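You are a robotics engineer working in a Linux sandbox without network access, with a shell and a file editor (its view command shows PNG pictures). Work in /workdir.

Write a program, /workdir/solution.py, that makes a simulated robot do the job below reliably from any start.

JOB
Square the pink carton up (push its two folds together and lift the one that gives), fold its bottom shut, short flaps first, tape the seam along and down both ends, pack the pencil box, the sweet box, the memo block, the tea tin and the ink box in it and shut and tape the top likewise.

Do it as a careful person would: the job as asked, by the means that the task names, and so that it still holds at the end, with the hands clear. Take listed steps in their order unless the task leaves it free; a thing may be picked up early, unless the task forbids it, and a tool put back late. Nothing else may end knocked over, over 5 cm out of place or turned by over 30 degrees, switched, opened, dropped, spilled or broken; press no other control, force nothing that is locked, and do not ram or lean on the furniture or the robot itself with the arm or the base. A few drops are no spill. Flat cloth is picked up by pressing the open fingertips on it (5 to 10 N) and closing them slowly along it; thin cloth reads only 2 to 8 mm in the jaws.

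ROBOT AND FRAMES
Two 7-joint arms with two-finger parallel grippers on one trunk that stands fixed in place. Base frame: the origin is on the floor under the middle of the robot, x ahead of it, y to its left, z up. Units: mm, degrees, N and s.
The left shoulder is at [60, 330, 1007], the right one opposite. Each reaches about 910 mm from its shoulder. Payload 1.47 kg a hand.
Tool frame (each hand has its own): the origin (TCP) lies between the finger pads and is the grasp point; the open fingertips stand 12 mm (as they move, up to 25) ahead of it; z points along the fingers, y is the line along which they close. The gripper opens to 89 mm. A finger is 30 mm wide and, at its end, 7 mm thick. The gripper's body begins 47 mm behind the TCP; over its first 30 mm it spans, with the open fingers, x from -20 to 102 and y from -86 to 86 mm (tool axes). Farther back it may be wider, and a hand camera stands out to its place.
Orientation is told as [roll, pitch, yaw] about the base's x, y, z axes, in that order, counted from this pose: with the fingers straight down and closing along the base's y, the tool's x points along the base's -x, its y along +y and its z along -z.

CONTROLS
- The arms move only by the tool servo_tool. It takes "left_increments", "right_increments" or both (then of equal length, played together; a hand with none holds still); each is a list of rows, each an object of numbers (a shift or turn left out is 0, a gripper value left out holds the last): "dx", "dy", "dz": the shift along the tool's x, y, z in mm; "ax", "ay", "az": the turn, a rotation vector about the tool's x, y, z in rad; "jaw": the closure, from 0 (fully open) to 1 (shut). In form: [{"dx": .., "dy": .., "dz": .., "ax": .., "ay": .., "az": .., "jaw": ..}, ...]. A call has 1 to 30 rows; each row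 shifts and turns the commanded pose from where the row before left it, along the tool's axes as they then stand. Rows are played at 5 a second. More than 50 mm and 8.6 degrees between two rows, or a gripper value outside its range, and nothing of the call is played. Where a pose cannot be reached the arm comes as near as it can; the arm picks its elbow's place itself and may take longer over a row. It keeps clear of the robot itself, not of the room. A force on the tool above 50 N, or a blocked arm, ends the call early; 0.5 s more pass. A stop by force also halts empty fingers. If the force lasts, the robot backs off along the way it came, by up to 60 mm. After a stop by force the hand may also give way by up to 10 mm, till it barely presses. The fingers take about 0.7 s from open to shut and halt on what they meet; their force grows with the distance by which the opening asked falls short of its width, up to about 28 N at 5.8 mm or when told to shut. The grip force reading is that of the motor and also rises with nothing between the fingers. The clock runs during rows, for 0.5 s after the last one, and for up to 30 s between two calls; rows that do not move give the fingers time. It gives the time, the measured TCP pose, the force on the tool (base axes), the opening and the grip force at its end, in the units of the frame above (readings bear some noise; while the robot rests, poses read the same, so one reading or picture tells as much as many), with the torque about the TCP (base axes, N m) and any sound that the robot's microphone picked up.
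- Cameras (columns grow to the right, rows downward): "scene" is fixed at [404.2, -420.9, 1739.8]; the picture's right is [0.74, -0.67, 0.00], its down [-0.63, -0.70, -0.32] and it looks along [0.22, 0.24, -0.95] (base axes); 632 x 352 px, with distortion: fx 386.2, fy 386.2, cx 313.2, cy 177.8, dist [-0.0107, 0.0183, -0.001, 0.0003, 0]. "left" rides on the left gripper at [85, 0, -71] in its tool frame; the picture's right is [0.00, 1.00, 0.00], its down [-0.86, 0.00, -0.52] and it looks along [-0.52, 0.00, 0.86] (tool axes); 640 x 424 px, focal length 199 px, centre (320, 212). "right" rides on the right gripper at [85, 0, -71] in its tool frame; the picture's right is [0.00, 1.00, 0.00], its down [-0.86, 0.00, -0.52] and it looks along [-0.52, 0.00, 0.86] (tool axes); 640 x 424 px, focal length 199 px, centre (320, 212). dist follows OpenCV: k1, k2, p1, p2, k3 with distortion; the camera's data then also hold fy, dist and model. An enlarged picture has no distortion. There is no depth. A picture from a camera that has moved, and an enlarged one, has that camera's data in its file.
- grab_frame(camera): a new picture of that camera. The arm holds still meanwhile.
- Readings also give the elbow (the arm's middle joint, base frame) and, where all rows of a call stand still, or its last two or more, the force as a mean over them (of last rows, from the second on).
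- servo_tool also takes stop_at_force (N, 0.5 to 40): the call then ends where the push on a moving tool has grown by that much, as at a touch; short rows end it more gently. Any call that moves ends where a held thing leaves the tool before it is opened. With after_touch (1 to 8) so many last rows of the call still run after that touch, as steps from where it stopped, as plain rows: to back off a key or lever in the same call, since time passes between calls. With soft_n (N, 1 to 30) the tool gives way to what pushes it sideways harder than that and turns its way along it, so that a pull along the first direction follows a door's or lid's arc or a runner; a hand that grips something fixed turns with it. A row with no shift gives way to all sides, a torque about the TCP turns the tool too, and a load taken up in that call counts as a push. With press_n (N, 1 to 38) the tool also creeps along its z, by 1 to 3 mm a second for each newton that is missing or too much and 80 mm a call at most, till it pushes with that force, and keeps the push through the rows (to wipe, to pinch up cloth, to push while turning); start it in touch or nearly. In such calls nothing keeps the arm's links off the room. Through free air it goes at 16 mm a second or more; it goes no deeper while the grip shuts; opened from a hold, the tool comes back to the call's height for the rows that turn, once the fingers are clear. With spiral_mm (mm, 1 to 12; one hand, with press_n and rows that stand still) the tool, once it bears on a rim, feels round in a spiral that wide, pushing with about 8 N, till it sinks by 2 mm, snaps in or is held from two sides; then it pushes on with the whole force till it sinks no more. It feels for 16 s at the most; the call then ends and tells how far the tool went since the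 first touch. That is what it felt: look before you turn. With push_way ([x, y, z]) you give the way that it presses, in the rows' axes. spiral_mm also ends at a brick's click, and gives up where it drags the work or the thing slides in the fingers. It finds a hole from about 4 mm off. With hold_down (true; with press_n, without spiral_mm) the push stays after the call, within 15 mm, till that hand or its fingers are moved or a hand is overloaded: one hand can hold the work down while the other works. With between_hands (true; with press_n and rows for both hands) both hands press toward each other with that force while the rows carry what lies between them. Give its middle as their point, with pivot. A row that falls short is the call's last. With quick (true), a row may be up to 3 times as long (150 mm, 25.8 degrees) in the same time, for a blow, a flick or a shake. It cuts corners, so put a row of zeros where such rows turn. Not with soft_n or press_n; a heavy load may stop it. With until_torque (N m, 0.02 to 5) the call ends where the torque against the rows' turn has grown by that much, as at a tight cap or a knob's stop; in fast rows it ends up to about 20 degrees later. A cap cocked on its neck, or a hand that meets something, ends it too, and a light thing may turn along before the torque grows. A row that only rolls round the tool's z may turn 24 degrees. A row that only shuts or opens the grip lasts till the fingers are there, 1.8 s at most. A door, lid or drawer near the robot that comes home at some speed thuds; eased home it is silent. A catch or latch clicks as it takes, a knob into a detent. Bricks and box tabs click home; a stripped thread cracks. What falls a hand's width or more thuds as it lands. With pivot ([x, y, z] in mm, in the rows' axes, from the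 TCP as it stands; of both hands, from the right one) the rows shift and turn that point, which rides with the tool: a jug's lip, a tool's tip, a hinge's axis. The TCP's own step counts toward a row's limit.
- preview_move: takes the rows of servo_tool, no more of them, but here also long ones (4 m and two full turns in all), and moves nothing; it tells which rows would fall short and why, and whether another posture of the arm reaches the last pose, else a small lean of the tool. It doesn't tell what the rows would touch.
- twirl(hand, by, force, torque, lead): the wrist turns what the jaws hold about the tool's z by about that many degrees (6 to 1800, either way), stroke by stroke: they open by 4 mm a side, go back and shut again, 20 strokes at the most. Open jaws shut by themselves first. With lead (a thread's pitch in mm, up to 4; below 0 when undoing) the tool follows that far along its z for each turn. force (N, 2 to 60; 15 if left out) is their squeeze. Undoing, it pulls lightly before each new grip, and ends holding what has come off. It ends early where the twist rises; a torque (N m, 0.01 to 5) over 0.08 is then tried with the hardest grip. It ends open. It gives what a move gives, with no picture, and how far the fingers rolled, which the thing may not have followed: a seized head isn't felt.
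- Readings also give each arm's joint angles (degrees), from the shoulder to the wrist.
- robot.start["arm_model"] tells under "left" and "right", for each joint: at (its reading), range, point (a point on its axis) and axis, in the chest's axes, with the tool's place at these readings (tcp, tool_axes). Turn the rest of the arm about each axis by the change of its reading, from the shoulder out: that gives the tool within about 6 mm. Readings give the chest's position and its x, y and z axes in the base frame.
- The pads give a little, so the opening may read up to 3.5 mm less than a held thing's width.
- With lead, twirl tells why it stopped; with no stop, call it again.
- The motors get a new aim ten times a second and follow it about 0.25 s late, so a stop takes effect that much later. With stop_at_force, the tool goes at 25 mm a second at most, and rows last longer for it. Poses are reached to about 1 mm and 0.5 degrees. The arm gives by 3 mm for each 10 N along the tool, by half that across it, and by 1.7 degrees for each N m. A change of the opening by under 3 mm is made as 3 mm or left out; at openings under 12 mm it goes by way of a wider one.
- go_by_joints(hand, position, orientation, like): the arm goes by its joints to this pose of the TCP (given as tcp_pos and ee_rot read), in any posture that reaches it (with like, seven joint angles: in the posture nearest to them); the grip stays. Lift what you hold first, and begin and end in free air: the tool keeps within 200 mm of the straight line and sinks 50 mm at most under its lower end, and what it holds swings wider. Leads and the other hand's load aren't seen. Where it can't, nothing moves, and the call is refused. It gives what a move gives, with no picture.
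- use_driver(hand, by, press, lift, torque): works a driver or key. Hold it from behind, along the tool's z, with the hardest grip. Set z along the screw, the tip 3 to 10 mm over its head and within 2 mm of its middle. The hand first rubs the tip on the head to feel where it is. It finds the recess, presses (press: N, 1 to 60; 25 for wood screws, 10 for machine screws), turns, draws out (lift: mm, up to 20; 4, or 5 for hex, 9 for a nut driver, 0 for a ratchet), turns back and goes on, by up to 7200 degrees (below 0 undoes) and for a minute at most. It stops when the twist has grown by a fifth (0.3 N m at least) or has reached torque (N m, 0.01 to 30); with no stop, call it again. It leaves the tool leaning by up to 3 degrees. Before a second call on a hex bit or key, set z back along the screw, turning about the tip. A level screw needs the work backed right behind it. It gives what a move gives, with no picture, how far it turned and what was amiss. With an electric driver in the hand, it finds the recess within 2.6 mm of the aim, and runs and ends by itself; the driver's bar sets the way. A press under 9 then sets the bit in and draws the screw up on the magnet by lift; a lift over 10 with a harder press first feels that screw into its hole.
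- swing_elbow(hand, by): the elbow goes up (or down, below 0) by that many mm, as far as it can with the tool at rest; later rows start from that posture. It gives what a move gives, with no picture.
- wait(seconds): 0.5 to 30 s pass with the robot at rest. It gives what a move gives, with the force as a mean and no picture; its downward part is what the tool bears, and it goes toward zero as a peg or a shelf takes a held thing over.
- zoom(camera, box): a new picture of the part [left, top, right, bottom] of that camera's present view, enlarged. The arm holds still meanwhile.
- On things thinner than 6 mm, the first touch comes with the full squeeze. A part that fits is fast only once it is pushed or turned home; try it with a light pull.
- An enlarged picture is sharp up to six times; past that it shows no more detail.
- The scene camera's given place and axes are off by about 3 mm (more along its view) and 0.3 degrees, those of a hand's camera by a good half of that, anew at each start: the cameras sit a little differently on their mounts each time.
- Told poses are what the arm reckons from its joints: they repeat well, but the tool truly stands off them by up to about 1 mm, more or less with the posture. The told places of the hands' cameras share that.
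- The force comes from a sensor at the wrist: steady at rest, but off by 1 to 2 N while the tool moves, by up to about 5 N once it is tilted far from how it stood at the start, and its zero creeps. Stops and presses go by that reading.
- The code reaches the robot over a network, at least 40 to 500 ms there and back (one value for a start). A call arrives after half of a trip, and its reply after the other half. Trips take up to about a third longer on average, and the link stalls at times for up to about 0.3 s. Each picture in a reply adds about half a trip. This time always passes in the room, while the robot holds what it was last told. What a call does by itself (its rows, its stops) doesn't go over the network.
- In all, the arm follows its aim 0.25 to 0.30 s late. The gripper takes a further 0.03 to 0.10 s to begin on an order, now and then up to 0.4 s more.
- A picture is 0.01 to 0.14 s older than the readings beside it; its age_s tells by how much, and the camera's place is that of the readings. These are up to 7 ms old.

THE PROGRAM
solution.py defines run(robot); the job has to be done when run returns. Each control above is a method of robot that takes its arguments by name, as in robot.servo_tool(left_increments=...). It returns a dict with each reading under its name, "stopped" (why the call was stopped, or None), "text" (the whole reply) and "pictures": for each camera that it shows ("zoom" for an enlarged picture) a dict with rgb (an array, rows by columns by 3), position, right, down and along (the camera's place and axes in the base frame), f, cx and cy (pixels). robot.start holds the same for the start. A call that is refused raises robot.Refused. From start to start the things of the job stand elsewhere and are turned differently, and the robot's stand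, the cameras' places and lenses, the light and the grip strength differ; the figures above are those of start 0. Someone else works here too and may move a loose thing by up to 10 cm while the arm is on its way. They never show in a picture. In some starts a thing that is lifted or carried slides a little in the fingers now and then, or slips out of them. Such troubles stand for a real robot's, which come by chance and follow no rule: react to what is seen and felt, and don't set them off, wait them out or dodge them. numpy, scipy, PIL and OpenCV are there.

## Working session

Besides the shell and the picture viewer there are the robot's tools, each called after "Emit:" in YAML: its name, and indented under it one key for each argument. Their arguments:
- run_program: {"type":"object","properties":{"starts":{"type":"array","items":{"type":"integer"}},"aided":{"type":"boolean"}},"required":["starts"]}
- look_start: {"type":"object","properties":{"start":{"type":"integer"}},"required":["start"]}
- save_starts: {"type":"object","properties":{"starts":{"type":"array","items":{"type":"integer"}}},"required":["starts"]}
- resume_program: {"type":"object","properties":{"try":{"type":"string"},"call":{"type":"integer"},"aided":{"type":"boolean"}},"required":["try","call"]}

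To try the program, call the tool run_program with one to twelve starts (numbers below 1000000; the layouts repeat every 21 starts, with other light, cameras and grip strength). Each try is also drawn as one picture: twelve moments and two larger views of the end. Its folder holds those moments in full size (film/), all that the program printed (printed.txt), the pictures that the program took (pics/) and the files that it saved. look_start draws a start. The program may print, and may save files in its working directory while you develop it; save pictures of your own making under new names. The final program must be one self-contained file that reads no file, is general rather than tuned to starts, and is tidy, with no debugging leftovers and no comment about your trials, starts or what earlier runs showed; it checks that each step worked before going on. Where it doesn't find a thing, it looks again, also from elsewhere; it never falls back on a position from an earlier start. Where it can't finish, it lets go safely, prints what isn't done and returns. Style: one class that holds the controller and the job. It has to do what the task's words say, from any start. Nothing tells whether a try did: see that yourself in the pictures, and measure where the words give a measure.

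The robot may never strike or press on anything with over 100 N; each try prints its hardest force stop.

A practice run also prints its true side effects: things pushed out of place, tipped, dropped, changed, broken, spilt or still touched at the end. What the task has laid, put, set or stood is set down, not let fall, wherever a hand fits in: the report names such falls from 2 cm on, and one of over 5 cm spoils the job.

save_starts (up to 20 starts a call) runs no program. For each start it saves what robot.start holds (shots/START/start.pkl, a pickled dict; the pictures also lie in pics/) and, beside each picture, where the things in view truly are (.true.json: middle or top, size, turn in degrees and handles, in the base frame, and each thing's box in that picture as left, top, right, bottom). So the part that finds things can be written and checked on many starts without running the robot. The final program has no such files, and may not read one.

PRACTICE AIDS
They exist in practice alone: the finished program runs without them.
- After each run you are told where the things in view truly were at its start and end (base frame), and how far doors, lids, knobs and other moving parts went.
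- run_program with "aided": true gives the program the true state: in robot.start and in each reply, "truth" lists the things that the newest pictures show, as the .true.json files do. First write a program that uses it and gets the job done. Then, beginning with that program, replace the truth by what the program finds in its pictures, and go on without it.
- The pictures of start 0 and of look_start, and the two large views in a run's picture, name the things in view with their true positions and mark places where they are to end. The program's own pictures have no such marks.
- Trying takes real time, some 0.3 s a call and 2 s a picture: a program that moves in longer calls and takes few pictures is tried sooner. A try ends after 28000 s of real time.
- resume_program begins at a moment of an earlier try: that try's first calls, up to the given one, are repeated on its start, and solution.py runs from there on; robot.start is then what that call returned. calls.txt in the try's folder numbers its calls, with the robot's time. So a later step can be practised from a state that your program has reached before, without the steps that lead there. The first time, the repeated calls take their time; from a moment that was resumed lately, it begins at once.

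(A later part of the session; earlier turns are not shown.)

```bash
cd /workdir; cat src/ctl.py
```

```text
class CartonPacker:
    """The controller of both arms, the cameras' evaluation and the job itself."""

    def __init__(self, robot):
        self.robot = robot
        self.state = robot.start
        self.model = robot.start["arm_model"]
        self.aim = {hand: self.pose(hand) for hand in SIDE}
        self.load = {hand: None for hand in SIDE}
        self.start_pose = dict(self.aim)
        self.mount = {camera: np.zeros(6) for camera in ("scene", *SIDE)}
        self.attempt, self.troubles = 0, (RuntimeError, ValueError, robot.Refused)
        self.table_edge = np.inf
        # The goods: place and yaw, size as they lie, and the left hand's grasp.
        self.goods, self.size, self.grasp = {}, dict(GOODS), None
        self.packed = []
        # The carton: its middle (lying, that of the front wall), yaw, and how far it is open.
        self.centre, self.yaw, self.angle = BOX_SPOT, -90.0, 0.0
        self.flaps, self.shape, self.look_again = None, None, None
        # The tape gun: where it was taken from, and how it sits in the right hand.
        self.gun_home = None
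        self.grip, self.grip_error = GUN_GRIP, np.zeros(3)
        self.gun_tare, self.drift = None, np.zeros(3)

    # ---------------------------------------------------------------- readings

    def pose(self, hand):
        angles = Rotation.from_euler("xyz", self.state[hand + "_ee_rot"], degrees=True)
        return vec(*self.state[hand + "_tcp_pos"]), angles.as_matrix() @ LEVEL_TOOL

    def force(self, hand):
        return vec(*self.state[hand + "_wrist_force"])

    def opening(self, hand):
        return self.state[hand + "_grip_width"]

    def shoulder(self, hand):
        return vec(60, 330 * SIDE[hand], TABLE)

    @staticmethod
    def require(condition, trouble):
        if not condition:
            raise RuntimeError(trouble)

    # -------------------------------------------------------------- kinematics

    def forward(self, hand, joints):
        """The tool's pose and each joint's point and axis at these joint angles."""
        model = self.model[hand]
        axes = np.array(model["axis"], float)
        axes /= np.linalg.norm(axes, axis=1, keepdims=True)
        turns = Rotation.from_rotvec(axes * np.radians(joints - model["at"])[:, None]).as_matrix()
        frame, shift = np.eye(3), vec(*self.state["chest position"])
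        points, ways = [], []
        for point, axis, turn in zip(np.array(model["point"], float), axes, turns):
            points.append(frame @ point + shift)
            ways.append(frame @ axis)
            shift = shift + frame @ (point - turn @ point)
            frame = frame @ turn
        tool = frame @ model["tcp"] + shift, frame @ np.array(model["tool_axes"]).T
        return tool, np.array(points), np.array(ways)

    def inverse(self, hand, pose, joints, rounds=25):
        """Joint angles near the given ones for a pose, and by how much they miss it."""
        low, high = (np.array(self.model[hand]["range"], float) + [4, -4]).T
        for _ in range(rounds):
            (position, axes), points, ways = self.forward(hand, joints)
            twist = Rotation.from_matrix(pose[1] @ axes.T).as_rotvec()
            error = np.r_[pose[0] - position, 200 * twist]
            miss = np.linalg.norm(error)
            if miss < 0.5:
                break
            error *= min(1, 100 / miss)
            jacobian = np.vstack([np.cross(ways, position - points).T, 200 * ways.T])
            for _ in range(2):
                gain = np.linalg.solve(jacobian @ jacobian.T + 100 * np.eye(6), error)
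                moved = joints + np.degrees(jacobian.T @ gain)
                stuck = (moved < low) | (moved > high)
                if not stuck.any():
                    break
                jacobian[:, stuck] = 0
            joints = np.clip(moved, low, high)
        return joints, miss

    def ease(self, hand, joints, path):
        """How well the arm follows a path from a posture: 65 at best, -100 or less if it cannot."""
        low, high = np.array(self.model[hand]["range"], float).T
        track = [joints]
        for start, end in zip(path, path[1:]):
            count = steps(start, end, 60, 15)
            for k in range(1, count + 1):
                joints, miss = self.inverse(hand, between(start, end, k / count), joints)
                if miss > 1.5:
                    return -100 - miss
                track.append(joints)
        track = np.array(track)
        room = np.minimum(track - low, high - track).min()
        wrist = max(0, track[:, 5].min(), -track[:, 5].max())
        stretch = max(0, 42 - track[:, 3].min())
        return (min(room, 35) + min(wrist, 30) - 2 * stretch - 0.1 * np.abs(track[:, 2]).max()
                - 0.2 * max(0, -track[:, 1].min() - 30))

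    def best_posture(self, hand, path, wide=True):
        """(ease, joint angles at the start) of the posture that suits a path best."""
        uppers = [(10, 10, 0, 100)] + wide * [(-35, 35, 45, 110), (-60, 60, 80, 120)]
        wrists = [(0, 60)] + wide * [(80, 60), (-80, 60), (0, -40)]
        best, tried = (-np.inf, None), []
        for upper in uppers:
            for wrist in wrists:
                for roll in (-110, 0, 110):
                    joints, miss = self.inverse(hand, path[0], vec(*upper, *wrist, roll), 40)
                    if miss > 1 or any(np.abs(joints - old).max() < 20 for old in tried):
                        continue
                    tried.append(joints)
                    ease = self.ease(hand, joints, path)
                    if ease > best[0]:
                        best = ease, joints
        return best

    # ------------------------------------------------------------------ motion

    def move(self, left=None, right=None, step=35.0, turn=7.0, touch=None, slack=25.0):
        """Play the hands' waypoints together; True if the force `touch` ended it early."""
        ways = {hand: way if isinstance(way, list) else [way]
                for hand, way in (("left", left), ("right", right)) if way is not None}
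        rows = {hand: [] for hand in ways}
        last = {hand: self.aim[hand] for hand in ways}
        for index in range(max(map(len, ways.values()))):
            goals = {hand: way[min(index, len(way) - 1)] for hand, way in ways.items()}
            count = max(steps(last[hand], goal, step, turn) for hand, goal in goals.items())
            for hand, goal in goals.items():
                rows[hand] += [between(last[hand], goal, k / count) + tuple(goal[2:])
                               for k in range(1, count + 1)]
                last[hand] = goal[:2]
        while any(rows.values()):
            wanted = dict(self.aim)
            stop = self.play({hand: rows[hand][:30] for hand in rows}, touch, slack)
            if not stop:
                rows = {hand: rows[hand][30:] for hand in rows}
            elif "held thing" not in stop:
                self.require(touch, "the hand met something on its way")
                return True
            else:
                # Empty fingers that spring back from a push also raise this stop.
                self.require(not any(self.lost(hand) for hand in SIDE), "a held thing slipped out")
                found = re.search(r"row (\d+)", stop)
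                done = int(found.group(1)) - 1 if found else 0
                rest = {hand: rows[hand][done:] if hand in rows else [wanted[hand]]
                        for hand in SIDE}
                return self.move(step=min(1.5 * step, 45), turn=8, touch=touch, slack=slack, **rest)
        return False

    def play(self, poses, touch, slack):
        """One servo call through these poses; returns why it was stopped, if it was."""
        arguments = {"stop_at_force": touch} if touch else {}
        for hand, way in poses.items():
            position, axes = self.aim[hand]
            rows = []
            for goal in way:
                shift = axes.T @ (goal[0] - position)
                twist = Rotation.from_matrix(axes.T @ goal[1]).as_rotvec()
                row = dict(zip(("dx", "dy", "dz", "ax", "ay", "az"), map(float, [*shift, *twist])))
                if len(goal) > 2:
                    row["jaw"] = float(np.clip(1 - goal[2] / OPEN, 0, 1))
                rows.append(row)
                position, axes = goal[:2]
            arguments[hand + "_increments"] = rows
            self.aim[hand] = position, axes
        self.state = self.robot.servo_tool(**arguments)
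        stop = self.state["stopped"]
        for hand in SIDE:
            if stop or f"{hand} hand out of reach" in self.state["text"]:
                short = np.linalg.norm(self.aim[hand][0] - self.pose(hand)[0])
                self.aim[hand] = self.pose(hand)
                self.require(stop or short < slack, f"the {hand} hand cannot reach its aim")
        return stop

    def settle(self, hand):
        """In free air the hand is where it is aimed: drop what stops have added up."""
        self.aim[hand] = self.pose(hand)

    def jaws(self, hand, opening):
        row = {"jaw": float(np.clip(1 - opening / OPEN, 0, 1))}
        self.state = self.robot.servo_tool(**{hand + "_increments": [row]})
        return self.opening(hand)

    def lost(self, hand):
        return self.load[hand] is not None and self.opening(hand) < 12

    def wait(self, seconds):
        self.state = self.robot.wait(seconds=seconds)

    def jump(self, hand, pose, joints):
        angles = Rotation.from_matrix(pose[1] @ LEVEL_TOOL).as_euler("xyz", degrees=True)
        self.state = self.robot.go_by_joints(hand=hand, position=pose[0].tolist(),
                                             orientation=angles.tolist(), like=joints.tolist())
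        self.settle(hand)

    def rest_pose(self, hand, axes=None):
        if axes is None:
            axes = tool_axes(-Z, SIDE[hand] * Y)
        return vec(400, 420 * SIDE[hand], TABLE + 350), axes

    def prepare(self, hand, path):
        """Make sure that the arm can follow a path, changing its posture aside if need be."""
        joints = vec(*self.state[hand + "_joint angles"])
        direct = self.ease(hand, joints, [self.aim[hand]] + path)
        if direct > 50:
            return
        aside = self.rest_pose(hand, path[0][1])
        ease, joints = self.best_posture(hand, [aside] + path)
        self.require(max(ease, direct) > -100, f"the {hand} arm cannot follow the way")
        if ease > direct + 8:
            self.rise(hand)
            self.move(**{hand: (aside[0], self.aim[hand][1])}, step=45, slack=200)
            self.jump(hand, aside, joints)

    def rise(self, hand):
        """Lift a hand over all that stands on the table, drawing it in if the arm is stretched."""
        position, axes = self.aim[hand]
        if position[2] < TABLE + 240:
            out = (position - self.shoulder(hand)) * (1, 1, 0)
            high = vec(*position[:2], TABLE + 250) - unit(out) * max(0, np.linalg.norm(out) - 640)
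            self.move(**{hand: (high, axes)}, step=45, slack=80)

    def go_to_rest(self, hands=SIDE):
        for hand in hands:
            pose = self.rest_pose(hand)
            if steps(self.pose(hand), pose, 10, 5) > 1:
                self.rise(hand)
                self.jump(hand, pose, self.best_posture(hand, [pose], wide=False)[1])
```

```bash
cd /workdir; grep -n "ink box" runs/058_start36/log.txt | head -20; grep -n "STAGE\|stage" runs/058_start36/log.txt | head -40
```

```text
445:== STAGE 18 pack the ink box after call 446 centre [603, -29] yaw -3
452:  !! Attempt 1 to pack the ink box failed: the left hand cannot reach its aim
474:  !! Attempt 2 to pack the ink box failed: the left hand cannot reach its aim
496:  !! Attempt 3 to pack the ink box failed: the left hand cannot reach its aim
517:  !! Attempt 4 to pack the ink box failed: the left hand cannot reach its aim
538:  !! Attempt 5 to pack the ink box failed: the left hand cannot reach its aim
559:  !! Attempt 6 to pack the ink box failed: the left hand cannot reach its aim
580:  !! Attempt 7 to pack the ink box failed: the left hand cannot reach its aim
591:  !! Not done: pack the ink box; fold the top's short flaps; fold the top's long flaps; tape the top
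1:== STAGE 0 check the cameras after call 0 centre [608, -48] yaw -90
16:== STAGE 1 move the goods aside after call 23 centre [608, -48] yaw -90
89:== STAGE 2 open the carton after call 97 centre [563, -298] yaw -82
114:== STAGE 3 square the carton up after call 126 centre [626, -48] yaw -90
131:== STAGE 4 stand it bottom up after call 145 centre [628, -48] yaw -90
145:== STAGE 5 fold the bottom's short flaps after call 161 centre [609, -48] yaw -89
153:== STAGE 6 fold the bottom's long flaps after call 171 centre [609, -45] yaw -89
170:== STAGE 7 tape the bottom after call 193 centre [637, -38] yaw -18
288:== STAGE 8 tip it on one end after call 277 centre [640, -42] yaw -17
302:== STAGE 9 stand it upright after call 293 centre [610, -48] yaw -0
316:== STAGE 10 bend the long top flaps out after call 309 centre [600, -29] yaw -3
324:== STAGE 11 pack the pencil box after call 319 centre [598, -63] yaw -5
346:== STAGE 12 push the pencil box aside after call 344 centre [600, -31] yaw -0
361:== STAGE 13 pack the sweet box after call 360 centre [600, -30] yaw -1
374:== STAGE 14 push the sweet box aside after call 373 centre [600, -30] yaw -1
392:== STAGE 15 pack the memo block after call 392 centre [603, -30] yaw -2
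405:== STAGE 16 push the memo block aside after call 405 centre [603, -30] yaw -2
423:== STAGE 17 pack the tea tin after call 424 centre [603, -29] yaw -3
445:== STAGE 18 pack the ink box after call 446 centre [603, -29] yaw -3
```

```bash
cd /workdir; sed -n '/^    def pack(/,$p' src/job.py; sed -n 445,475p runs/058_start36/log.txt | cut -c1-220
```

```text
    def pack(self, name):
        """Put a good in its place; if that is taken time and again, on what lies in the middle."""
        place, hand_place, side, _ = PACKING[name]
        self.swing_to(PACKING_SPOT, 0.0, ON_BOTTOM)
        self.go_to_rest(["right"])
        way = self.in_carton(*side) - self.centre
        offset = np.subtract(hand_place, place[:2]) @ side

        def after(grasp):
            pose = self.grasp_pose(name, self.in_carton(*place), grasp._replace(way=way))
            over = raised(pose, 178 - place[2])
            return [(over[0] + (200 - hand_place[1]) * heading(self.yaw + 90), over[1]), over, pose]

        if self.attempt:
            self.survey_goods()
        for _ in range(4):
            if name in self.packed:
                return
            height = max(self.size[name][2] - 26, 20 * abs(side[1]) - place[2])
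            if grasp := self.choose_grasp(name, after, (0,), offset, height):
                break
            self.park(name, self.spots_at_hand())
        self.require(grasp, f"the {name} cannot be gripped from above")
        self.pick(name, grasp, after)
        beside, over, pose = after(grasp)
        self.move(left=[raised(self.aim["left"], 60), beside, over], step=30)
        self.confirm_carton()
        self.move(left=raised(pose, 130 - place[2]), step=16)
        early, room = self.lower(pose), 12
        if early > room and self.attempt > 1:
            pose = pose[0] - place[0] * heading(self.yaw), pose[1]
            self.move(left=[raised(self.aim["left"], 60), raised(pose, 130 - place[2])], step=16)
            early, room = self.lower(pose), 97 - place[2] - self.size[name][2]
        self.require(early <= room, "something is in the way")
        self.let_go("left", self.size[name][1] + 7)
        self.packed.append(name)
        self.move(left=[raised(self.aim["left"], 80), over, beside], step=20)

    def push_aside(self, name):
        """Slide a packed good along the floor with the shut fingers, while the carton is held."""
        place, hand_place, side, push = PACKING[name]
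        way, camera = (unit(self.in_carton(*step) - self.centre) for step in (push, side))
        face = self.in_carton(*hand_place, place[2] + 11) - way * self.size[name][1] / 2
        end = np.linalg.norm(push) - 12

        def finger(forward, lift):
            # Across the carton, the hand has to lean away from the walls.
            lean = np.interp(forward, (-25, 0, end), (-23, 0, 10)) if push[1] else 0
            return tip_at(face + forward * way + lift * Z, leaning(way, lean, camera), opening=0)

        self.take_flap(self.pinch_pose(ON_BOTTOM, self.in_carton(-1.2 * push[0], 0), self.yaw))
        over = finger(0, 165)
        self.prepare("left", [over, finger(-18, 0), finger(end, 0)])
        self.move(left=over + (0,))
        for back in (18, 25):
            self.move(left=finger(-back, 85), step=15)
            if not self.move(left=finger(-back, 0), step=4, touch=3):
                self.move(left=[finger(0, 0), finger(end, 0)], step=6, touch=8)
                self.move(left=(self.aim["left"][0] - 6 * way, self.aim["left"][1]))
                break
        self.move(left=[raised(self.aim["left"], 80), over], step=20)
        self.leave_flap()
        self.look_again()

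    # ----------------------------------------------------------------- the job

    def steps_of_job(self):
        def shut(end, level, splay):
            return [(f"fold the {end}'s short flaps", partial(self.fold_short_flaps, level, splay)),
                    (f"fold the {end}'s long flaps", partial(self.fold_long_flaps, level, splay)),
                    (f"tape the {end}", partial(self.tape, level))]

        def stow(name):
            steps = [(f"pack the {name}", partial(self.pack, name)),
                     (f"push the {name} aside", partial(self.push_aside, name))]
            return steps if PACKING[name][3] else steps[:1]

        return [("check the cameras", self.calibrate),
                ("move the goods aside", self.clear_table),
                ("open the carton", self.open_tube),
                ("square the carton up", self.square_up),
                ("stand it bottom up", self.stand_bottom_up),
                *shut("bottom", ON_FLAPS, 0),
                ("tip it on one end", self.tip_on_end),
                ("stand it upright", self.stand_upright),
                ("bend the long top flaps out", self.splay_long_flaps),
                *[step for name in GOODS for step in stow(name)],
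                *shut("top", ON_BOTTOM, SPLAY)]

    def back_off(self, hand):
        """Lift a hand clear from wherever it is, and draw it to its own side of the table."""
        position, axes = self.pose(hand)
        if self.lost(hand) and self.load[hand] in GOODS:
            self.goods[self.load[hand]] = vec(*position[:2], TABLE), bearing(axes[:, 0])
        if self.load[hand] is None or self.lost(hand):
            position = position + 45 * (Z if self.force(hand)[2] > 3 else -axes[:, 2])
            self.let_go(hand, self.opening(hand) + 12)
        elif self.load[hand] == "tape gun":
            frame = axes @ leaning(X, self.grip[2], X).T
            roller = position + frame @ (ROLLER - self.grip[0] * X)
            position = position + 15 * unit((roller - self.centre) * (1, 1, 0))
        height = max(position[2] + 60, TABLE + 280)
        for point in (position, vec(*position[:2], height), vec(570, 255 * SIDE[hand] - 75, height)):
            with suppress(RuntimeError):
                self.move(**{hand: (point, axes)}, step=20, slack=80)

    def empty_hands(self):
        """Get clear, stand a held good on a free spot, and put the tape gun back."""
        for hand in SIDE:
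            self.back_off(hand)
        if name := self.load["left"]:
            spots = [self.goods[name][0]] + self.spots_at_hand()
            free = [spot for spot in spots if self.room_for(name, spot, 0) > 5] or spots
            self.stand_at(free[self.attempt // 2 % len(free)])
        if self.load["right"]:
            self.return_gun()
        elif self.gun_home and self.attempt < ATTEMPTS - 2:
            self.find_handy_gun()
        self.go_to_rest()

    def persist(self, name, step):
        """Run a step, which checks its own result, and begin it anew after a mishap."""
        for attempt in range(ATTEMPTS):
            self.attempt = attempt
            try:
                if attempt:
                    self.empty_hands()
                    if self.look_again:
                        self.look_again()
                step()
                return True
            except self.troubles as trouble:
                print(f"Attempt {attempt + 1} to {name} failed: {trouble}")
        return False

    def give_up(self):
        """Leave nothing in the hands; what cannot be put back is set down where it is held."""
        with suppress(*self.troubles):
            self.empty_hands()
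        for hand in SIDE:
            if self.load[hand]:
                position, axes = self.pose(hand)
                with suppress(*self.troubles):
                    self.move(**{hand: (vec(*position[:2], TABLE), axes)}, step=10, touch=4)
                    self.let_go(hand, OPEN)

    def work(self):
        todo = self.steps_of_job()
        while todo and self.persist(*todo[0]):
            todo.pop(0)
        if todo:
            self.give_up()
            print("Not done:", "; ".join(name for name, _ in todo))
        with suppress(*self.troubles):
            self.go_to_rest()
== STAGE 18 pack the ink box after call 446 centre [603, -29] yaw -3
447 t983 rise:431 L L[0, 0, -1] R[0, 0, 0] w61/89
448 t986 prepare:422 L L[0, 0, 0] R[0, 0, 0] w61/89
449 t992 prepare:423 l L[0, 0, 0] R[0, 0, 0] w61/89
450 t996 pick:1069 L L[0, 0, -1] R[0, 0, 0] w89/89 | left OOR: row 11 (row 11: the arm is stretched; short by 26.0 mm and 0.0 degrees)
  at pack:1714 park:1158 pick:1069 move:344 play:382
  > 96fail front[600, -107, 792] yaw179 tilt90 in[602, -30, 748] tube92 B[l90 r90 f90 b90] T[l0 r0 f-35 b-39] 
  !! Attempt 1 to pack the ink box failed: the left hand cannot reach its aim
455 t998 let_go:1092 L L[0, 0, -1] R[0, 0, 0] w89/89
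456 t1000 back_off:1797 L L[0, 0, 0] R[0, 0, 0] w89/89
457 t1001 back_off:1797 L L[0, 0, 0] R[1, 0, 0] w89/89
458 t1004 back_off:1797 L L[0, 0, 0] R[0, 0, 0] w89/89
459 t1005 let_go:1092 R L[0, 0, 0] R[0, 0, 0] w89/89
460 t1007 back_off:1797 R L[0, 0, 0] R[0, 0, 0] w89/89
461 t1008 back_off:1797 R L[0, 0, 0] R[0, 0, 0] w89/89
462 t1010 back_off:1797 R L[0, 0, 0] R[0, 0, 0] w89/89
463 t1015 go_to_rest:438 l L[0, 0, 0] R[0, 0, 0] w89/89
464 t1017 go_to_rest:438 r L[0, 0, 0] R[0, 0, 0] w89/89
465 t1020 watch:816 LR L[0, 0, 0] R[1, 0, 0] w89/89
  > v099_look_at_box_r [603, -29] -3 [0, -38, 1, -38] e[2, 1]-2.0 B[l90 r90 f90 b90] T[l0 r0 f-35 b-39]  q0.82
    in: pen[-7, -47, 18]2 swe[-77, 31, 20]-90 mem[74, 40, 22]2 tea[-2, 36, 23]35
469 t1023 go_to_rest:438 r L[0, 0, 0] R[0, 0, 0] w89/89
470 t1026 go_to_rest:438 l L[0, 0, 0] R[0, 0, 0] w89/89
  > v100_survey_goods_s edge 250.0 ink[893, 205]0 e[0, 0]0
472 t1027 prepare:422 L L[0, 0, 0] R[0, 0, 0] w89/89
473 t1032 prepare:423 l L[0, 0, 0] R[0, 0, 0] w89/89
474 t1036 pick:1069 L L[0, 0, 0] R[0, 0, 0] w89/89 | left OOR: row 11 (row 11: the arm is stretched; short by 25.0 mm and 0.0 degrees)
  at pack:1714 park:1158 pick:1069 move:344 play:382
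  > 101fail front[600, -107, 792] yaw179 tilt90 in[602, -30, 748] tube92 B[l90 r90 f90 b90] T[l0 r0 f-35 b-39] 
  !! Attempt 2 to pack the ink box failed: the left hand cannot reach its aim
479 t1038 let_go:1092 L L[0, 0, 0] R[0, 0, 0] w89/89
```

```bash
cd /workdir; grep -n "STAGE 1[1-4]" runs/058_start39/log.txt; sed -n '/STAGE 13/,/Attempt 2/p' runs/058_start39/log.txt | cut -c1-220; cat dev/over.py
```

```text
309:== STAGE 11 pack the pencil box after call 299 centre [597, -24] yaw -1
322:== STAGE 12 push the pencil box aside after call 312 centre [597, -24] yaw -1
337:== STAGE 13 pack the sweet box after call 328 centre [598, -24] yaw -1
== STAGE 13 pack the sweet box after call 328 centre [598, -24] yaw -1
329 t712 go_to_rest:438 r L[2, 2, -1] R[0, 1, 0] w89/89
330 t716 pick:1069 L L[0, 1, 0] R[0, 0, 0] w89/89
  > v073_sight_good_l swe[547, 307]0 e[0, 0]-1 
332 t718 pick:1078 L L[0, 0, 0] R[0, 0, 0] w62/89
333 t720 pick:1079 L L[0, 1, 1] R[0, 0, 0] w62/89 STOP row 9 (left hand): 
  at pack:1716 pick:1079
  > 74fail front[597, -101, 792] yaw179 tilt90 in[598, -25, 748] tube90 B[l90 r90 f90 b90] T[l0 r0 f-43 b-42] 
  !! Attempt 1 to pack the sweet box failed: the fingers met something
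338 t722 let_go:1092 L L[0, 0, 0] R[0, 0, 0] w74/89
339 t723 back_off:1797 L L[0, 0, 0] R[0, 0, 0] w74/89
340 t726 back_off:1797 L L[0, 0, 0] R[0, 0, 0] w74/89
341 t728 back_off:1797 L L[0, 0, 0] R[-1, 0, 0] w74/89
342 t729 let_go:1092 R L[0, 0, 0] R[0, 0, 0] w74/89
343 t730 back_off:1797 R L[0, 0, 0] R[0, 0, 0] w74/89
344 t732 back_off:1797 R L[0, 0, 0] R[0, 0, 0] w74/89
345 t734 back_off:1797 R L[0, 0, 0] R[0, 0, 0] w74/89
346 t736 go_to_rest:438 l L[0, 0, 0] R[0, 0, 0] w74/89
347 t738 go_to_rest:438 r L[0, 0, 0] R[-1, 0, 0] w74/89
348 t742 watch:816 LR L[2, 2, -1] R[0, 0, 0] w89/89
  > v077_look_at_box_r [598, -24] -1 [0, -43, 0, -44] e[-1, 0]-0.3 B[l90 r90 f90 b90] T[l0 r0 f-43 b-42]  q0.95
    in: pen[-6, -41, 18]5
352 t744 go_to_rest:438 r L[2, 2, -2] R[0, 0, 0] w89/89
353 t747 go_to_rest:438 l L[0, 0, 0] R[0, 0, 0] w89/89
355 t748 prepare:422 L L[0, 0, 0] R[0, 0, 0] w89/89
356 t753 prepare:423 l L[0, 1, 0] R[0, 0, 0] w89/89
357 t755 look_down:728 L L[0, 2, 0] R[0, 0, 0] w89/89
  > v079_look_down_l edge 352.0 swe[542, 280]1 e[3, 2]-0 mem[626, 307]0 e[-1, 2]0 tea[715, 222]0 e[1, 0]-0 ink[560, 222]0 e[0, 1]0
  at pack:1714 park:1160
  > 80fail front[597, -101, 792] yaw179 tilt90 in[598, -25, 748] tube90 B[l90 r90 f90 b90] T[l0 r0 f-43 b-42] 
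  !! Attempt 2 to pack the sweet box failed: the sweet box is out of reach


# ======================================================== development overlay
import inspect, pickle, sys, time, traceback
LOG = open("log.txt", "w", buffering=1)
JOINTS = open("joints.txt", "w", buffering=1)
def log(*a): print(*a, file=LOG)
def r0(v): return [int(round(x)) for x in v]
SKIP = {"move", "play", "call", "jaws", "wait", "jump", "grab", "snap", "<lambda>", "<dictcomp>", "<listcomp>"}

class Spy:
    def __init__(s, robot):
        s.r, s.n, s.start, s.Refused, s.truth, s.quiet = robot, CFG.get("call", 0), dict(robot.start), robot.Refused, {}, False
        s.start.setdefault("arm_model", MODEL)
        s.note(robot.start)
        if "call" in CFG: s.start["pictures"] = {c: s.grab_frame(camera=c)["pictures"][c] for c in ("scene", "left", "right")}
    def note(s, out):
        for t in out.get("truth") or []: s.truth[t["name"]] = t
    def __getattr__(s, name):
        f = getattr(s.r, name)
        def call(**kw):
            fr = inspect.currentframe().f_back
            while fr.f_code.co_name in SKIP: fr = fr.f_back
            where = f"{fr.f_code.co_name}:{fr.f_lineno}"
            try: out = f(**kw)
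            except s.Refused as e:
                log("REFUSED", where, name, str(e)[:300]); s.n += 1; raise
            s.n += 1; s.note(out)
            if name in ("servo_tool", "wait", "go_by_joints"):
                txt = out["text"]; extra = ""
                for line in txt.split("\n"):
                    if re.search("heard|out of reach|short|near|itself", line): extra += " | " + line.strip().replace("hand out of reach, approached as far as the arm can", "OOR")[:110]
                print(s.n, where, r0(out["left_joint angles"]), r0(out["right_joint angles"]), r0(out["left_tcp_pos"]), r0(out["right_tcp_pos"]), file=JOINTS)
                hands = "".join(k[0].upper() for k in kw if k.endswith("increments")) or kw.get("hand", "w")[0]
                log(f"{s.n} t{out['t']:.0f} {where} {hands} L{r0(out['left_wrist_force'])} R{r0(out['right_wrist_force'])} w{out['left_grip_width']:.0f}/{out['right_grip_width']:.0f}"
                    + (" STOP " + re.sub("stopped in |the force on the tool changed by as much.*", "", out["stopped"])[:70] if out["stopped"] else "") + extra)
            return out
        return call

class Dev(CartonPacker):
    def __init__(s, robot):
        super().__init__(Spy(robot)); s.k = 0; s.truth = s.robot.truth
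    def snap(s, name, cams=("scene", "left", "right"), at=None, half=230):
        s.k += 1; pics = {}
        for cam in cams:
            out = s.robot.grab_frame(camera=cam); pics[cam] = out["pictures"][cam]
        if at is not None:
            p = pics.get("scene") or s.scenecam
            d = at - np.array(p["position"]); z = d @ np.array(p["along"])
            u, v, h = p["cx"] + p["f"] * (d @ np.array(p["right"])) / z, p["cy"] + p["f"] * (d @ np.array(p["down"])) / z, p["f"] * half / z
            box = [int(max(0, u - h * 1.3)), int(max(0, v - h)), int(min(631, u + h * 1.3)), int(min(351, v + h))]
            pics["zoom"] = s.robot.zoom(camera="scene", box=box)["pictures"]["zoom"]
        if "scene" in pics: s.scenecam = pics["scene"]
        tag = f"{s.k:02d}{name}"
        for cam, p in pics.items():
            if cam != "scene" or at is None: cv2.imwrite(f"{tag}_{cam[0]}.png", p["rgb"][..., ::-1])
        meta = {c: {k: v for k, v in p.items() if k != "rgb"} for c, p in pics.items()}
        pickle.dump(dict(cams=meta, truth=dict(s.truth), centre=s.centre, yaw=s.yaw, goods=dict(s.goods),
                         poses={h: s.pose(h) for h in SIDE}), open(tag + ".pkl", "wb"))
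        log("  >", tag, s.brief())
    def brief(s):
        T = s.truth; o = ""
        if "pink carton" in T:
            t = T["pink carton"]; o += f"front{r0(t['centre'])} yaw{t['yaw']:.0f} tilt{t['tilt']:.0f} "
        if "pink carton inside" in T: o += f"in{r0(T['pink carton inside']['top'])} "
        if "pink carton left wall" in T: o += f"tube{T['pink carton left wall']['now']:.0f} "
        for end in ("bottom", "top"):
            o += end[0].upper() + "[" + " ".join(f"{w[0]}{T[n]['now']:.0f}" for w in ("left", "right", "front", "back") if (n := f"pink carton {w} {end} flap") in T) + "] "
        return o
    def peek(s, name): s.snap(name, ("scene",), at=s.centre + 90 * Z)

    def mount_error(s, pictures):
        s.k += 1; pickle.dump(pictures, open(f"cal{s.k}.pkl", "wb"))
        e = super().mount_error(pictures); log("  mount", np.round(e, 2)); return e
    def view(s, camera, points, margin=40):
        p = super().view(camera, points, margin); s.k += 1
        fr = inspect.currentframe().f_back
        while fr.f_code.co_name in ("pink_sight", "fit_carton", "<listcomp>"): fr = fr.f_back
        tag = f"v{s.k:03d}_{fr.f_code.co_name}_{camera[0]}"; s.tag = tag
        cv2.imwrite(tag + ".png", p["rgb"][..., ::-1])
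        args = {k: v for k, v in fr.f_locals.items() if k in ("name", "level", "short", "long", "middle", "yaw", "angle")}
        pickle.dump(dict(cam={k: p[k] for k in ("position", "right", "down", "along", "f", "cx", "cy")}, truth=dict(s.truth), args=args,
                         shape=s.shape, centre=s.centre, yaw=s.yaw, poses={h: s.pose(h) for h in SIDE}, goods=dict(s.goods), edge=s.table_edge, packed=list(s.packed)), open(tag + ".pkl", "wb"))
        return p

class Checked(Dev):
    """Runs on the real vision, and logs its error where the truth is given."""
    def good_error(s, name):
        if name not in s.goods: return name[:3] + " MISSED"
        o = f"{name[:3]}{r0(s.goods[name][0][:2])}{s.goods[name][1]:.0f}" + "!side" * (s.size[name] != GOODS[name])
        if name in s.truth:
            t = s.truth[name]; e = s.goods[name][0][:2] - t["centre"][:2]
            o += f" e{r0(e)}{wrap(s.goods[name][1] - t['yaw'], 90) * (name != 'tea tin'):.0f}" + f" tilt{t['tilt']}" * (t["tilt"] > 5)
        return o
    def survey_goods(s):
        try: super().survey_goods()
        finally: log("  >", s.tag, "edge", s.table_edge, *[s.good_error(name) for name in GOODS if name not in s.packed])
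    def sight_good(s, name):
        seen = super().sight_good(name); log("  >", s.tag, s.good_error(name), "" if seen else "MISSED"); return seen
    def front(s):
        t = s.truth["pink carton"]; return vec(*t["centre"][:2], TABLE), t["yaw"]
    def fit(s, *a):
        got = super().fit(*a); s.agreement = got[1]; return got
    def find_flat(s):
        super().find_flat(); o = ""
        if "pink carton" in s.truth: m, y = s.front(); o = f"e{r0((s.centre - m)[:2])}{s.yaw - y:.1f}"
        log("  >", s.tag, r0(s.centre[:2]), round(s.yaw), o)
    def look_at_tube(s, *a):
        super().look_at_tube(*a); o = ""
        if "pink carton" in s.truth: m, y = s.front(); o = f"e{r0((s.centre - m)[:2])}{s.yaw - y:.1f} {s.angle - s.truth['pink carton left wall']['now']:.1f}"
        log("  >", s.tag, r0(s.centre[:2]), round(s.yaw), "tube", round(s.angle), o, f"q{s.agreement:.2f}")
    def look_at_end(s):
        super().look_at_end(); log("  >", s.tag, r0(s.centre[:2]), round(s.yaw), s.brief()[:50], f"q{s.agreement:.2f}")
    def still_there(s):
        got = super().still_there()
        if not got: log("  >", s.tag, "MOVED", s.brief())
        return got
    def look_at_box(s, *a):
        got = super().look_at_box(*a); o = ""
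        if "pink carton" in s.truth:
            front, y = s.front(); yaw = s.yaw + wrap(y - s.yaw, 180); n = heading(yaw + 90); c = front + HALF_WIDE * n * np.sign(n @ (s.centre - front))
            o = f"e{r0((s.centre - c)[:2])}{s.yaw - yaw:.1f} " + s.brief()[s.brief().find("B["):]
        log("  >", s.tag, r0(s.centre[:2]), round(s.yaw), r0(got), o, f"q{s.agreement:.2f}")
        if s.packed and s.truth:
            T = s.truth; log("    in:", *[f"{n[:3]}{r0((T[n]['centre'] - s.centre) @ turned(Z, s.yaw))}{wrap(T[n]['yaw'] - s.yaw, 180):.0f}" + f"tilt{T[n]['tilt']:.0f}" * (T[n]["tilt"] > 3) for n in s.packed if n in T])
        return got
    def persist(s, name, step):
        i = [n for n, _ in s.steps_of_job()].index(name)
        if not CFG.get("from", 0) <= i <= CFG.get("to", 99): return True
        log(f"== STAGE {i} {name} after call {s.robot.n} centre {r0(s.centre[:2])} yaw {s.yaw:.0f}")
        def logged():
            try: step()
            except Exception:
                log("  at", *[f"{f.name}:{f.lineno}" for f in traceback.extract_tb(sys.exc_info()[2])[1:-1]])
                if s.attempt < 3: s.snap("fail", at=s.centre + 90 * Z)
                raise
        return super().persist(name, logged)
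    def gun_seen(s, p):
        got = super().gun_seen(p); t = s.truth.get("blue tape gun")
        log("  >", s.tag, got and (r0(got[0][:2]), round(got[1]), got[2]), got and t and f"e{r0(got[0][:2] - t['handles'][0][:2])}{got[1] - t['yaw']:.1f}"); return got
    def sight_grip(s):
        got = super().sight_grip(); t = s.truth.get("blue tape gun"); o = ""
        if t:
            p, R = s.pose("right"); G = R @ leaning(X, GUN_SLANT, X).T; g = vec(40, 0, 4)
            o = f"true handle {r0(G.T @ (t['handles'][0] - p) + g)} centre {r0(G.T @ (t['centre'] - p) + g - vec(94, 17.5, 0))}"
        log("  >", s.tag, None if got is None else np.round(got, 1), o); return got
    def press_roller(s, point, lean, normal, push, learn=True):
        f = super().press_roller(point, lean, normal, push, learn); a = heading(s.yaw)
        log(f"     k{-(point - s.centre) @ a:.0f} z{point[2]:.0f} lean{lean:.0f} f{f:.1f} drift {-s.drift @ a:.1f} {s.drift[2]:.1f} w{s.opening('right'):.1f}"); return f
    def tape_runs(s, *a):
        got = super().tape_runs(*a); log("  >", s.tag, "tape", got); return got

_print = print
def print(*a, **k):
    if "file" not in k: _print("  !!", *a, file=LOG)
    _print(*a, **k)

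def run(robot):
    d = Checked(robot)
    try:
        if "setup" in CFG: CFG["setup"](d)
        d.work()
        d.watch(d.sides()); d.snap("end", at=d.centre + 90 * Z)
        log("== END")
    except Exception as e:
        log(traceback.format_exc()[-900:]); print("CRASHED", repr(e))
```

```bash
cd /workdir; grep -E "^(44[7-9]|450|472|473|474) " runs/058_start36/joints.txt; grep -h "stretched" runs/05*/log.txt | cut -c1-170 | sort | uniq | head -30; cat dev/off.py; sed -n '/STAGE 17/,/STAGE 18/p' runs/058_start36/log.txt | cut -c1-200
```

```text
447 rise:431 [3, 20, 16, 88, -6, 73, -73] [-5, -25, -8, 120, -3, 84, 78] [610, 170, 989] [400, -420, 1090]
448 prepare:422 [-13, -24, -2, 120, -1, 84, -107] [-5, -25, -8, 120, -3, 84, 78] [398, 419, 1090] [400, -420, 1090]
449 prepare:423 [-50, -29, 9, 130, -140, -52, 121] [-5, -25, -8, 120, -3, 84, 78] [401, 420, 1090] [400, -420, 1090]
450 pick:1069 [-160, -74, 98, 28, -97, -60, 170] [-5, -25, -8, 120, -3, 84, 78] [794, 248, 933] [400, -420, 1090]
472 prepare:422 [-4, -25, -8, 120, -4, 84, 79] [-6, -24, -7, 120, -3, 84, 78] [399, 420, 1090] [401, -420, 1090]
473 prepare:423 [-50, -29, 9, 130, -140, -51, 121] [-6, -24, -7, 120, -3, 84, 78] [400, 420, 1090] [401, -420, 1090]
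474 pick:1069 [-160, -74, 94, 29, -94, -60, 169] [-6, -24, -7, 120, -3, 84, 78] [793, 247, 931] [401, -420, 1090]
229 t509 back_off:1747 L L[1, 1, -2] R[0, -1, 0] w89/89 | left OOR: row 1 (row 1: the arm is stretched; short by 11.0 mm and 0.0 degrees)
251 t533 back_off:1747 L L[1, 1, -1] R[-1, -1, -1] w89/89 | left OOR: row 1 (row 1: the arm is stretched; short by 11.0 mm and 0.0 degrees)
269 t556 back_off:1747 L L[1, 1, -2] R[0, -1, 0] w89/89 | left OOR: row 1 (row 1: the arm is stretched; short by 16.0 mm and 0.0 degrees)
287 t577 back_off:1747 L L[1, 1, -1] R[0, -1, 0] w89/89 | left OOR: row 1 (row 1: the arm is stretched; short by 9.0 mm and 0.0 degrees)
305 t600 back_off:1747 L L[1, 2, -1] R[0, -1, 0] w89/89 | left OOR: row 1 (row 1: the arm is stretched; short by 10.0 mm and 0.0 degrees)
323 t623 back_off:1747 L L[0, 1, -1] R[-1, -1, 0] w89/89 | left OOR: row 1 (row 1: the arm is stretched; short by 11.0 mm and 0.0 degrees)
365 t668 back_off:1747 L L[0, 0, -1] R[1, 1, -1] w86/89 | left OOR: row 1 (row 1: the arm is stretched; short by 10.0 mm and 0.0 degrees)
366 t669 back_off:1747 L L[0, 0, 0] R[1, 0, -1] w86/89 | left OOR: row 1 (row 1: the arm is stretched; short by 17.0 mm and 0.0 degrees)
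367 t670 back_off:1747 L L[0, 0, 0] R[1, 0, -1] w86/89 | left OOR: row 1 (row 1: the arm is stretched; short by 17.0 mm and 0.0 degrees)
388 t695 back_off:1747 L L[0, 0, 0] R[0, 1, -1] w86/89 | left OOR: row 1 (row 1: the arm is stretched; short by 18.0 mm and 0.0 degrees)
389 t696 back_off:1747 L L[0, 0, -1] R[0, 1, -1] w86/89 | left OOR: row 1 (row 1: the arm is stretched; short by 18.0 mm and 0.0 degrees)
390 t697 back_off:1747 L L[0, 0, 0] R[0, 1, -1] w86/89 | left OOR: row 1 (row 1: the arm is stretched; short by 18.0 mm and 0.0 degrees)
450 t996 pick:1069 L L[0, 0, -1] R[0, 0, 0] w89/89 | left OOR: row 11 (row 11: the arm is stretched; short by 26.0 mm and 0.0 degrees)
474 t1036 pick:1069 L L[0, 0, 0] R[0, 0, 0] w89/89 | left OOR: row 11 (row 11: the arm is stretched; short by 25.0 mm and 0.0 degrees)
498 t1075 pick:1069 L L[0, 0, 0] R[0, 0, 0] w89/89 | left OOR: row 11 (row 11: the arm is stretched; short by 26.0 mm and 0.0 degrees)
522 t1112 pick:1069 L L[0, 0, 0] R[0, 0, 0] w89/89 | left OOR: row 11 (row 11: the arm is stretched; short by 26.0 mm and 0.0 degrees)
542 t1150 pick:1069 L L[0, 0, 0] R[0, 0, 0] w89/89 | left OOR: row 11 (row 11: the arm is stretched; short by 25.0 mm and 0.0 degrees)
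562 t1187 pick:1069 L L[0, 0, 0] R[0, -1, 0] w89/89 | left OOR: row 11 (row 11: the arm is stretched; short by 26.0 mm and 0.0 degrees)
582 t1223 pick:1069 L L[0, 0, 0] R[0, 0, -1] w89/89 | left OOR: row 11 (row 11: the arm is stretched; short by 26.0 mm and 0.0 degrees)
"""Offline access to the program's vision on saved pictures."""
import pickle,glob,cv2,sys,time,json,os,numpy as np
src=''.join(open(f'/workdir/src/{n}.py').read() for n in('head','ctl','see','job'))
exec(compile(src,'sol','exec'))
class Robot:
    Refused=KeyError
    def __init__(s,n=2): s.start=pickle.load(open(f'/workdir/shots/{n}/start.pkl','rb'))
class Off(CartonPacker):
    def __init__(s,n=2): super().__init__(Robot(n)); s.queue=[]
    def load_view(s,path):
        d=pickle.load(open(path[:-4]+'.pkl','rb'));d['pic']=dict(d['cam'],rgb=cv2.imread(path[:-4]+'.png')[...,::-1]);return d
    def view(s,camera,points,margin=40): return s.tint(s.pics[camera])
    def prepare(s,*a): pass
    def move(s,**k): pass
    def watch(s,*a): pass
def undist(c):
    K=np.array([[c['f'],0,c['cx']-.5],[0,c.get('fy',c['f']),c['cy']-.5],[0,0,1]]);N=np.array([[2*c['f'],0,2*c['cx']-.5],[0,2*c['f'],2*c['cy']-.5],[0,0,1]])
    m=cv2.initUndistortRectifyMap(K,np.array(c.get('dist',[0]*5),float),None,N,(1264,704),cv2.CV_32FC1)
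    return dict(c,rgb=cv2.remap(c['rgb'],*m,cv2.INTER_CUBIC),f=2*c['f'],cx=2*c['cx'],cy=2*c['cy'])
r0=lambda v:[int(round(x)) for x in v]
== STAGE 17 pack the tea tin after call 424 centre [603, -29] yaw -3
425 t932 go_to_rest:438 r L[0, 0, -1] R[1, 0, 0] w89/89
426 t936 pick:1069 L L[0, 0, 0] R[0, 0, 0] w89/89
  > v093_sight_good_l tea[834, 202]50 e[0, 0]-0 
428 t938 pick:1078 L L[0, 0, 0] R[0, 0, 0] w74/89
429 t940 pick:1079 L L[0, 0, 0] R[0, 0, 0] w74/89
430 t942 pick:1080 L L[0, 0, 0] R[0, 0, 0] w53/89
431 t945 stand_at:1142 L L[0, 0, -1] R[0, 0, 0] w53/89
432 t948 lower:1085 L L[0, 0, 0] R[0, 0, 0] w53/89 STOP row 14 (left hand): 
433 t949 let_go:1092 L L[0, 0, 0] R[0, 0, 0] w74/89
434 t951 stand_at:1147 L L[0, 0, 0] R[0, 0, 0] w74/89
435 t955 pick:1069 L L[0, 0, 0] R[0, 0, 0] w89/89
  > v094_sight_good_l tea[640, 207]124 e[-1, 2]0 
437 t958 pick:1078 L L[0, 0, 0] R[0, 0, 0] w74/89
438 t961 pick:1079 L L[0, 0, 0] R[0, 0, 0] w74/89
439 t963 pick:1080 L L[0, 0, 0] R[0, 0, 0] w53/89
440 t966 pack:1718 L L[0, 0, -1] R[0, 0, 0] w53/89
442 t968 pack:1720 L L[0, 0, -1] R[0, 0, 0] w53/89
443 t974 lower:1085 L L[0, 0, -1] R[0, 0, 0] w53/89
444 t976 lower:1085 L L[0, 0, -1] R[0, 0, 0] w53/89 STOP row 4 (left hand): 
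445 t977 let_go:1092 L L[0, 0, 0] R[0, 0, 0] w61/89
446 t981 pack:1729 L L[0, 0, 0] R[0, 0, 0] w61/89
== STAGE 18 pack the ink box after call 446 centre [603, -29] yaw -3
```

```bash
cd /workdir; sed -n '/def survey_goods/,/def find_flat/p' src/see.py | head -120; grep -n "def " src/see.py
```

```text
    def survey_goods(self):
        """Find the goods that are not packed yet, from above and, if need be, from close by."""
        self.go_to_rest()
        picture = self.view("scene", GOODS_AREA)
        missing = [name for name in GOODS
                   if name not in self.packed and not self.find_good(picture, name, rough=True)]
        spots = [self.goods[name][0] for name in missing if name in self.goods]
        for spot in spots + [vec(x, y, TABLE) for x, y in ((660, 140), (640, 330), (690, -40))]:
            if missing:
                picture = self.look_down(np.minimum(spot, (720, np.inf, np.inf)))
                missing = [name for name in missing if not self.find_good(picture, name)]
        for name in missing:
            # Only a good that slipped out over the carton can be in it.
            self.require(name in self.goods and np.linalg.norm(self.goods[name][0] - self.centre) < 170,
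                         f"the {name} was not found")
            picture = self.look_down(self.centre, 340)
            self.require(any(self.on_carton(picture, outline)
                             for outline in self.good_outlines(picture, name)), f"the {name} is lost")
            self.packed.append(name)

    def is_flat(self):
        return self.angle < 18

    def on_carton(self, picture, outline):
        """Whether an outline lies within that of the opened carton."""
        column, row = outline.mean(axis=0).astype(int)
        return not self.is_flat() and self.filled(picture, project(picture, self.shape))[row, column]

    def sight_good(self, name):
        return self.find_good(self.view("left", self.goods[name][0], 130), name)

    @staticmethod
    def tube_panels(x, y, yaw, angle):
        """The carton lying on its front wall, whose middle is at x, y, and open by an angle."""
        rise = vec(150 * cos(angle), 0, 150 * sin(angle) + 3)
        left, right = vec(LEFT_FOLD, 0, 1.5), vec(105, 0, 1.5)
        panels = []
        for start, end in ((left, right), (right, right + rise - 3 * X),
                           (right + rise - 3 * X, left + rise), (left + rise, left)):
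            for inset, half in ((0, LONG_HINGE), (3, LONG_HINGE + FLAP)):
                near, far = start + inset * unit(end - start), end - inset * unit(end - start)
                panels.append([near - half * Y, far - half * Y, far + half * Y, near + half * Y])
        return placed(np.array(panels), x, y, yaw)

    @staticmethod
    def box_panels(level, x, y, yaw, *angles):
        """The standing carton; the angles are those of its upper flaps, in turn from the far one."""
        walls = oblong(2 * HALF_LONG + 2, 2 * HALF_WIDE + 2) + (level - LONG_HINGE) * Z
        panels = list(solid(walls, LONG_HINGE + SHORT_HINGE))
        for turn, angle in zip(range(0, 360, 90), angles):
            out, across = heading(turn), heading(turn + 90)
            half, span, hinge = ((HALF_WIDE, 102, LONG_HINGE) if turn % 180
                                 else (HALF_LONG, 72, SHORT_HINGE))
            root = half * out + (level + hinge) * Z
            foot = half * out + max(level - hinge - FLAP, 2) * Z
            for tip in (root + FLAP * (Z * cos(angle) - out * sin(angle)), foot):
                panels.append([root - span * across, root + span * across,
                               tip + span * across, tip - span * across])
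        return placed(np.array(panels), x, y, yaw)

    def pink_sight(self, camera, panels, margin, weight=1.0):
        """A camera's sight of the pink patches that belong to a carton expected as `panels`."""
        picture = self.view(camera, panels, margin)
        pixel = self.scale(picture, panels.mean(axis=(0, 1)))
        expected = self.filled(picture, project(picture, panels))
        red, blue = picture["colour"].real, picture["colour"].imag
        # Sun bleaches the carton nearly white, and the vivid goods' patterns blur to pink.
        bleached = picture["glare"] & (blue > 0.08) & (red + blue > 0.04)
        vivid = np.uint8((red > 0.62) | (blue > 0.3))
        mask = self.coloured(picture, "carton") & (expected | (self.distances(vivid) * pixel > 7))
        mask |= bleached & (self.distances(expected) * pixel < 14)
        outlines = self.blobs(mask, 3 / pixel, 7 / pixel)
        outlines = [outline for outline in outlines
                    if (self.filled(picture, [outline]) & expected).sum() * pixel ** 2 > 1500]
        return picture, self.filled(picture, outlines), weight

    def watch(self, way=Y):
        """Hold both hands high beside the carton, their cameras toward it."""
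        poses = {}
        centre = np.clip(self.centre, vec(520, -130, TABLE), vec(660, 60, TABLE))
        for hand, side in SIDE.items():
            out = side * way
            position = np.minimum(centre + 250 * out + 370 * Z, vec(610, np.inf, np.inf))
            poses[hand] = position, leaning(-out, 38, out), OPEN
            self.prepare(hand, [poses[hand][:2]])
        self.move(**poses, step=45)
        for hand in SIDE:
            self.settle(hand)

    def fit_carton(self, panels, angles=(), slack=60):
        """Measure the carton's place and yaw with all three cameras; gives its angles and the sights."""
        guess = vec(*self.centre[:2], self.yaw, *angles)
        for margin in (70, 140):
            picture, mask, _ = scene = self.pink_sight("scene", panels(*guess), margin, 0.2)
            if mask.any():
                expected = self.filled(picture, project(picture, panels(*guess)))
                height = panels(*guess)[..., 2].mean()
                seen, was = (on_plane(picture, np.argwhere(part).mean(axis=0)[::-1], height)
                             for part in (mask, expected))
                if np.linalg.norm(seen - was) > 25:
                    guess[:2] += (seen - was)[:2]
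            sights = [scene] + [self.pink_sight(hand, panels(*guess), margin) for hand in SIDE]
            for turn in (0, 25, -25):
                start = guess + turn * (np.arange(len(guess)) == 2)
                values, agree = self.fit(sights, lambda values: panels(*values), start, slack)
                if agree > 0.6:
                    self.centre, self.yaw = vec(*values[:2], TABLE), values[2]
                    self.shape = panels(*values)
                    return values[3:], sights
        raise RuntimeError("the carton is not seen as it should be")

    def still_there(self):
        """Whether nothing of the carton shows outside of where it was last seen."""
        picture, mask, _ = self.pink_sight("scene", self.shape, 110)
        pixel = self.scale(picture, self.shape.mean(axis=(0, 1)))
        outside = self.distances(self.filled(picture, project(picture, self.shape))) * pixel > 15
        return (mask & outside).sum() * pixel ** 2 < 1500

    def find_flat(self):
3:    def view(self, camera, points, margin=40):
21:    def mounted(picture, error):
28:    def calibrate(self):
59:    def mount_error(self, pictures):
72:        def skews(error):
90:    def tint(self, picture):
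108:    def scale(picture, point):
113:    def coloured(picture, name):
134:    def blobs(mask, speck, gap):
143:    def filled(picture, outlines):
150:    def distances(mask):
155:    def fit(self, sights, panels, guess, slack):
162:        def edges(values):
166:        def read(field, pixels):
181:            def gaps(values):
186:            def misses(values):
195:    def find_table_edge(self):
211:    def good_panels(self, name, size):
215:    def good_outlines(self, picture, name):
248:    def find_good(self, picture, name, rough=False):
284:    def look_down(self, point, height=300):
292:    def survey_goods(self):
312:    def is_flat(self):
315:    def on_carton(self, picture, outline):
320:    def sight_good(self, name):
324:    def tube_panels(x, y, yaw, angle):
337:    def box_panels(level, x, y, yaw, *angles):
352:    def pink_sight(self, camera, panels, margin, weight=1.0):
368:    def watch(self, way=Y):
381:    def fit_carton(self, panels, angles=(), slack=60):
403:    def still_there(self):
410:    def find_flat(self):
426:    def look_at_tube(self, angle):
432:    def look_at_end(self):
439:    def look_at_box(self, level, short, long):
448:        def shape(flap, angle):
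451:        def misfit(flap, angle):
462:    def gun_seen(self, picture):
492:    def find_gun(self):
505:    def sight_gun(self, middle, yaw):
509:    def sight_grip(self):
513:        def hub(values):
527:    def tape_runs(self, picture, start, end, across):
536:    def is_taped(self, level):
```

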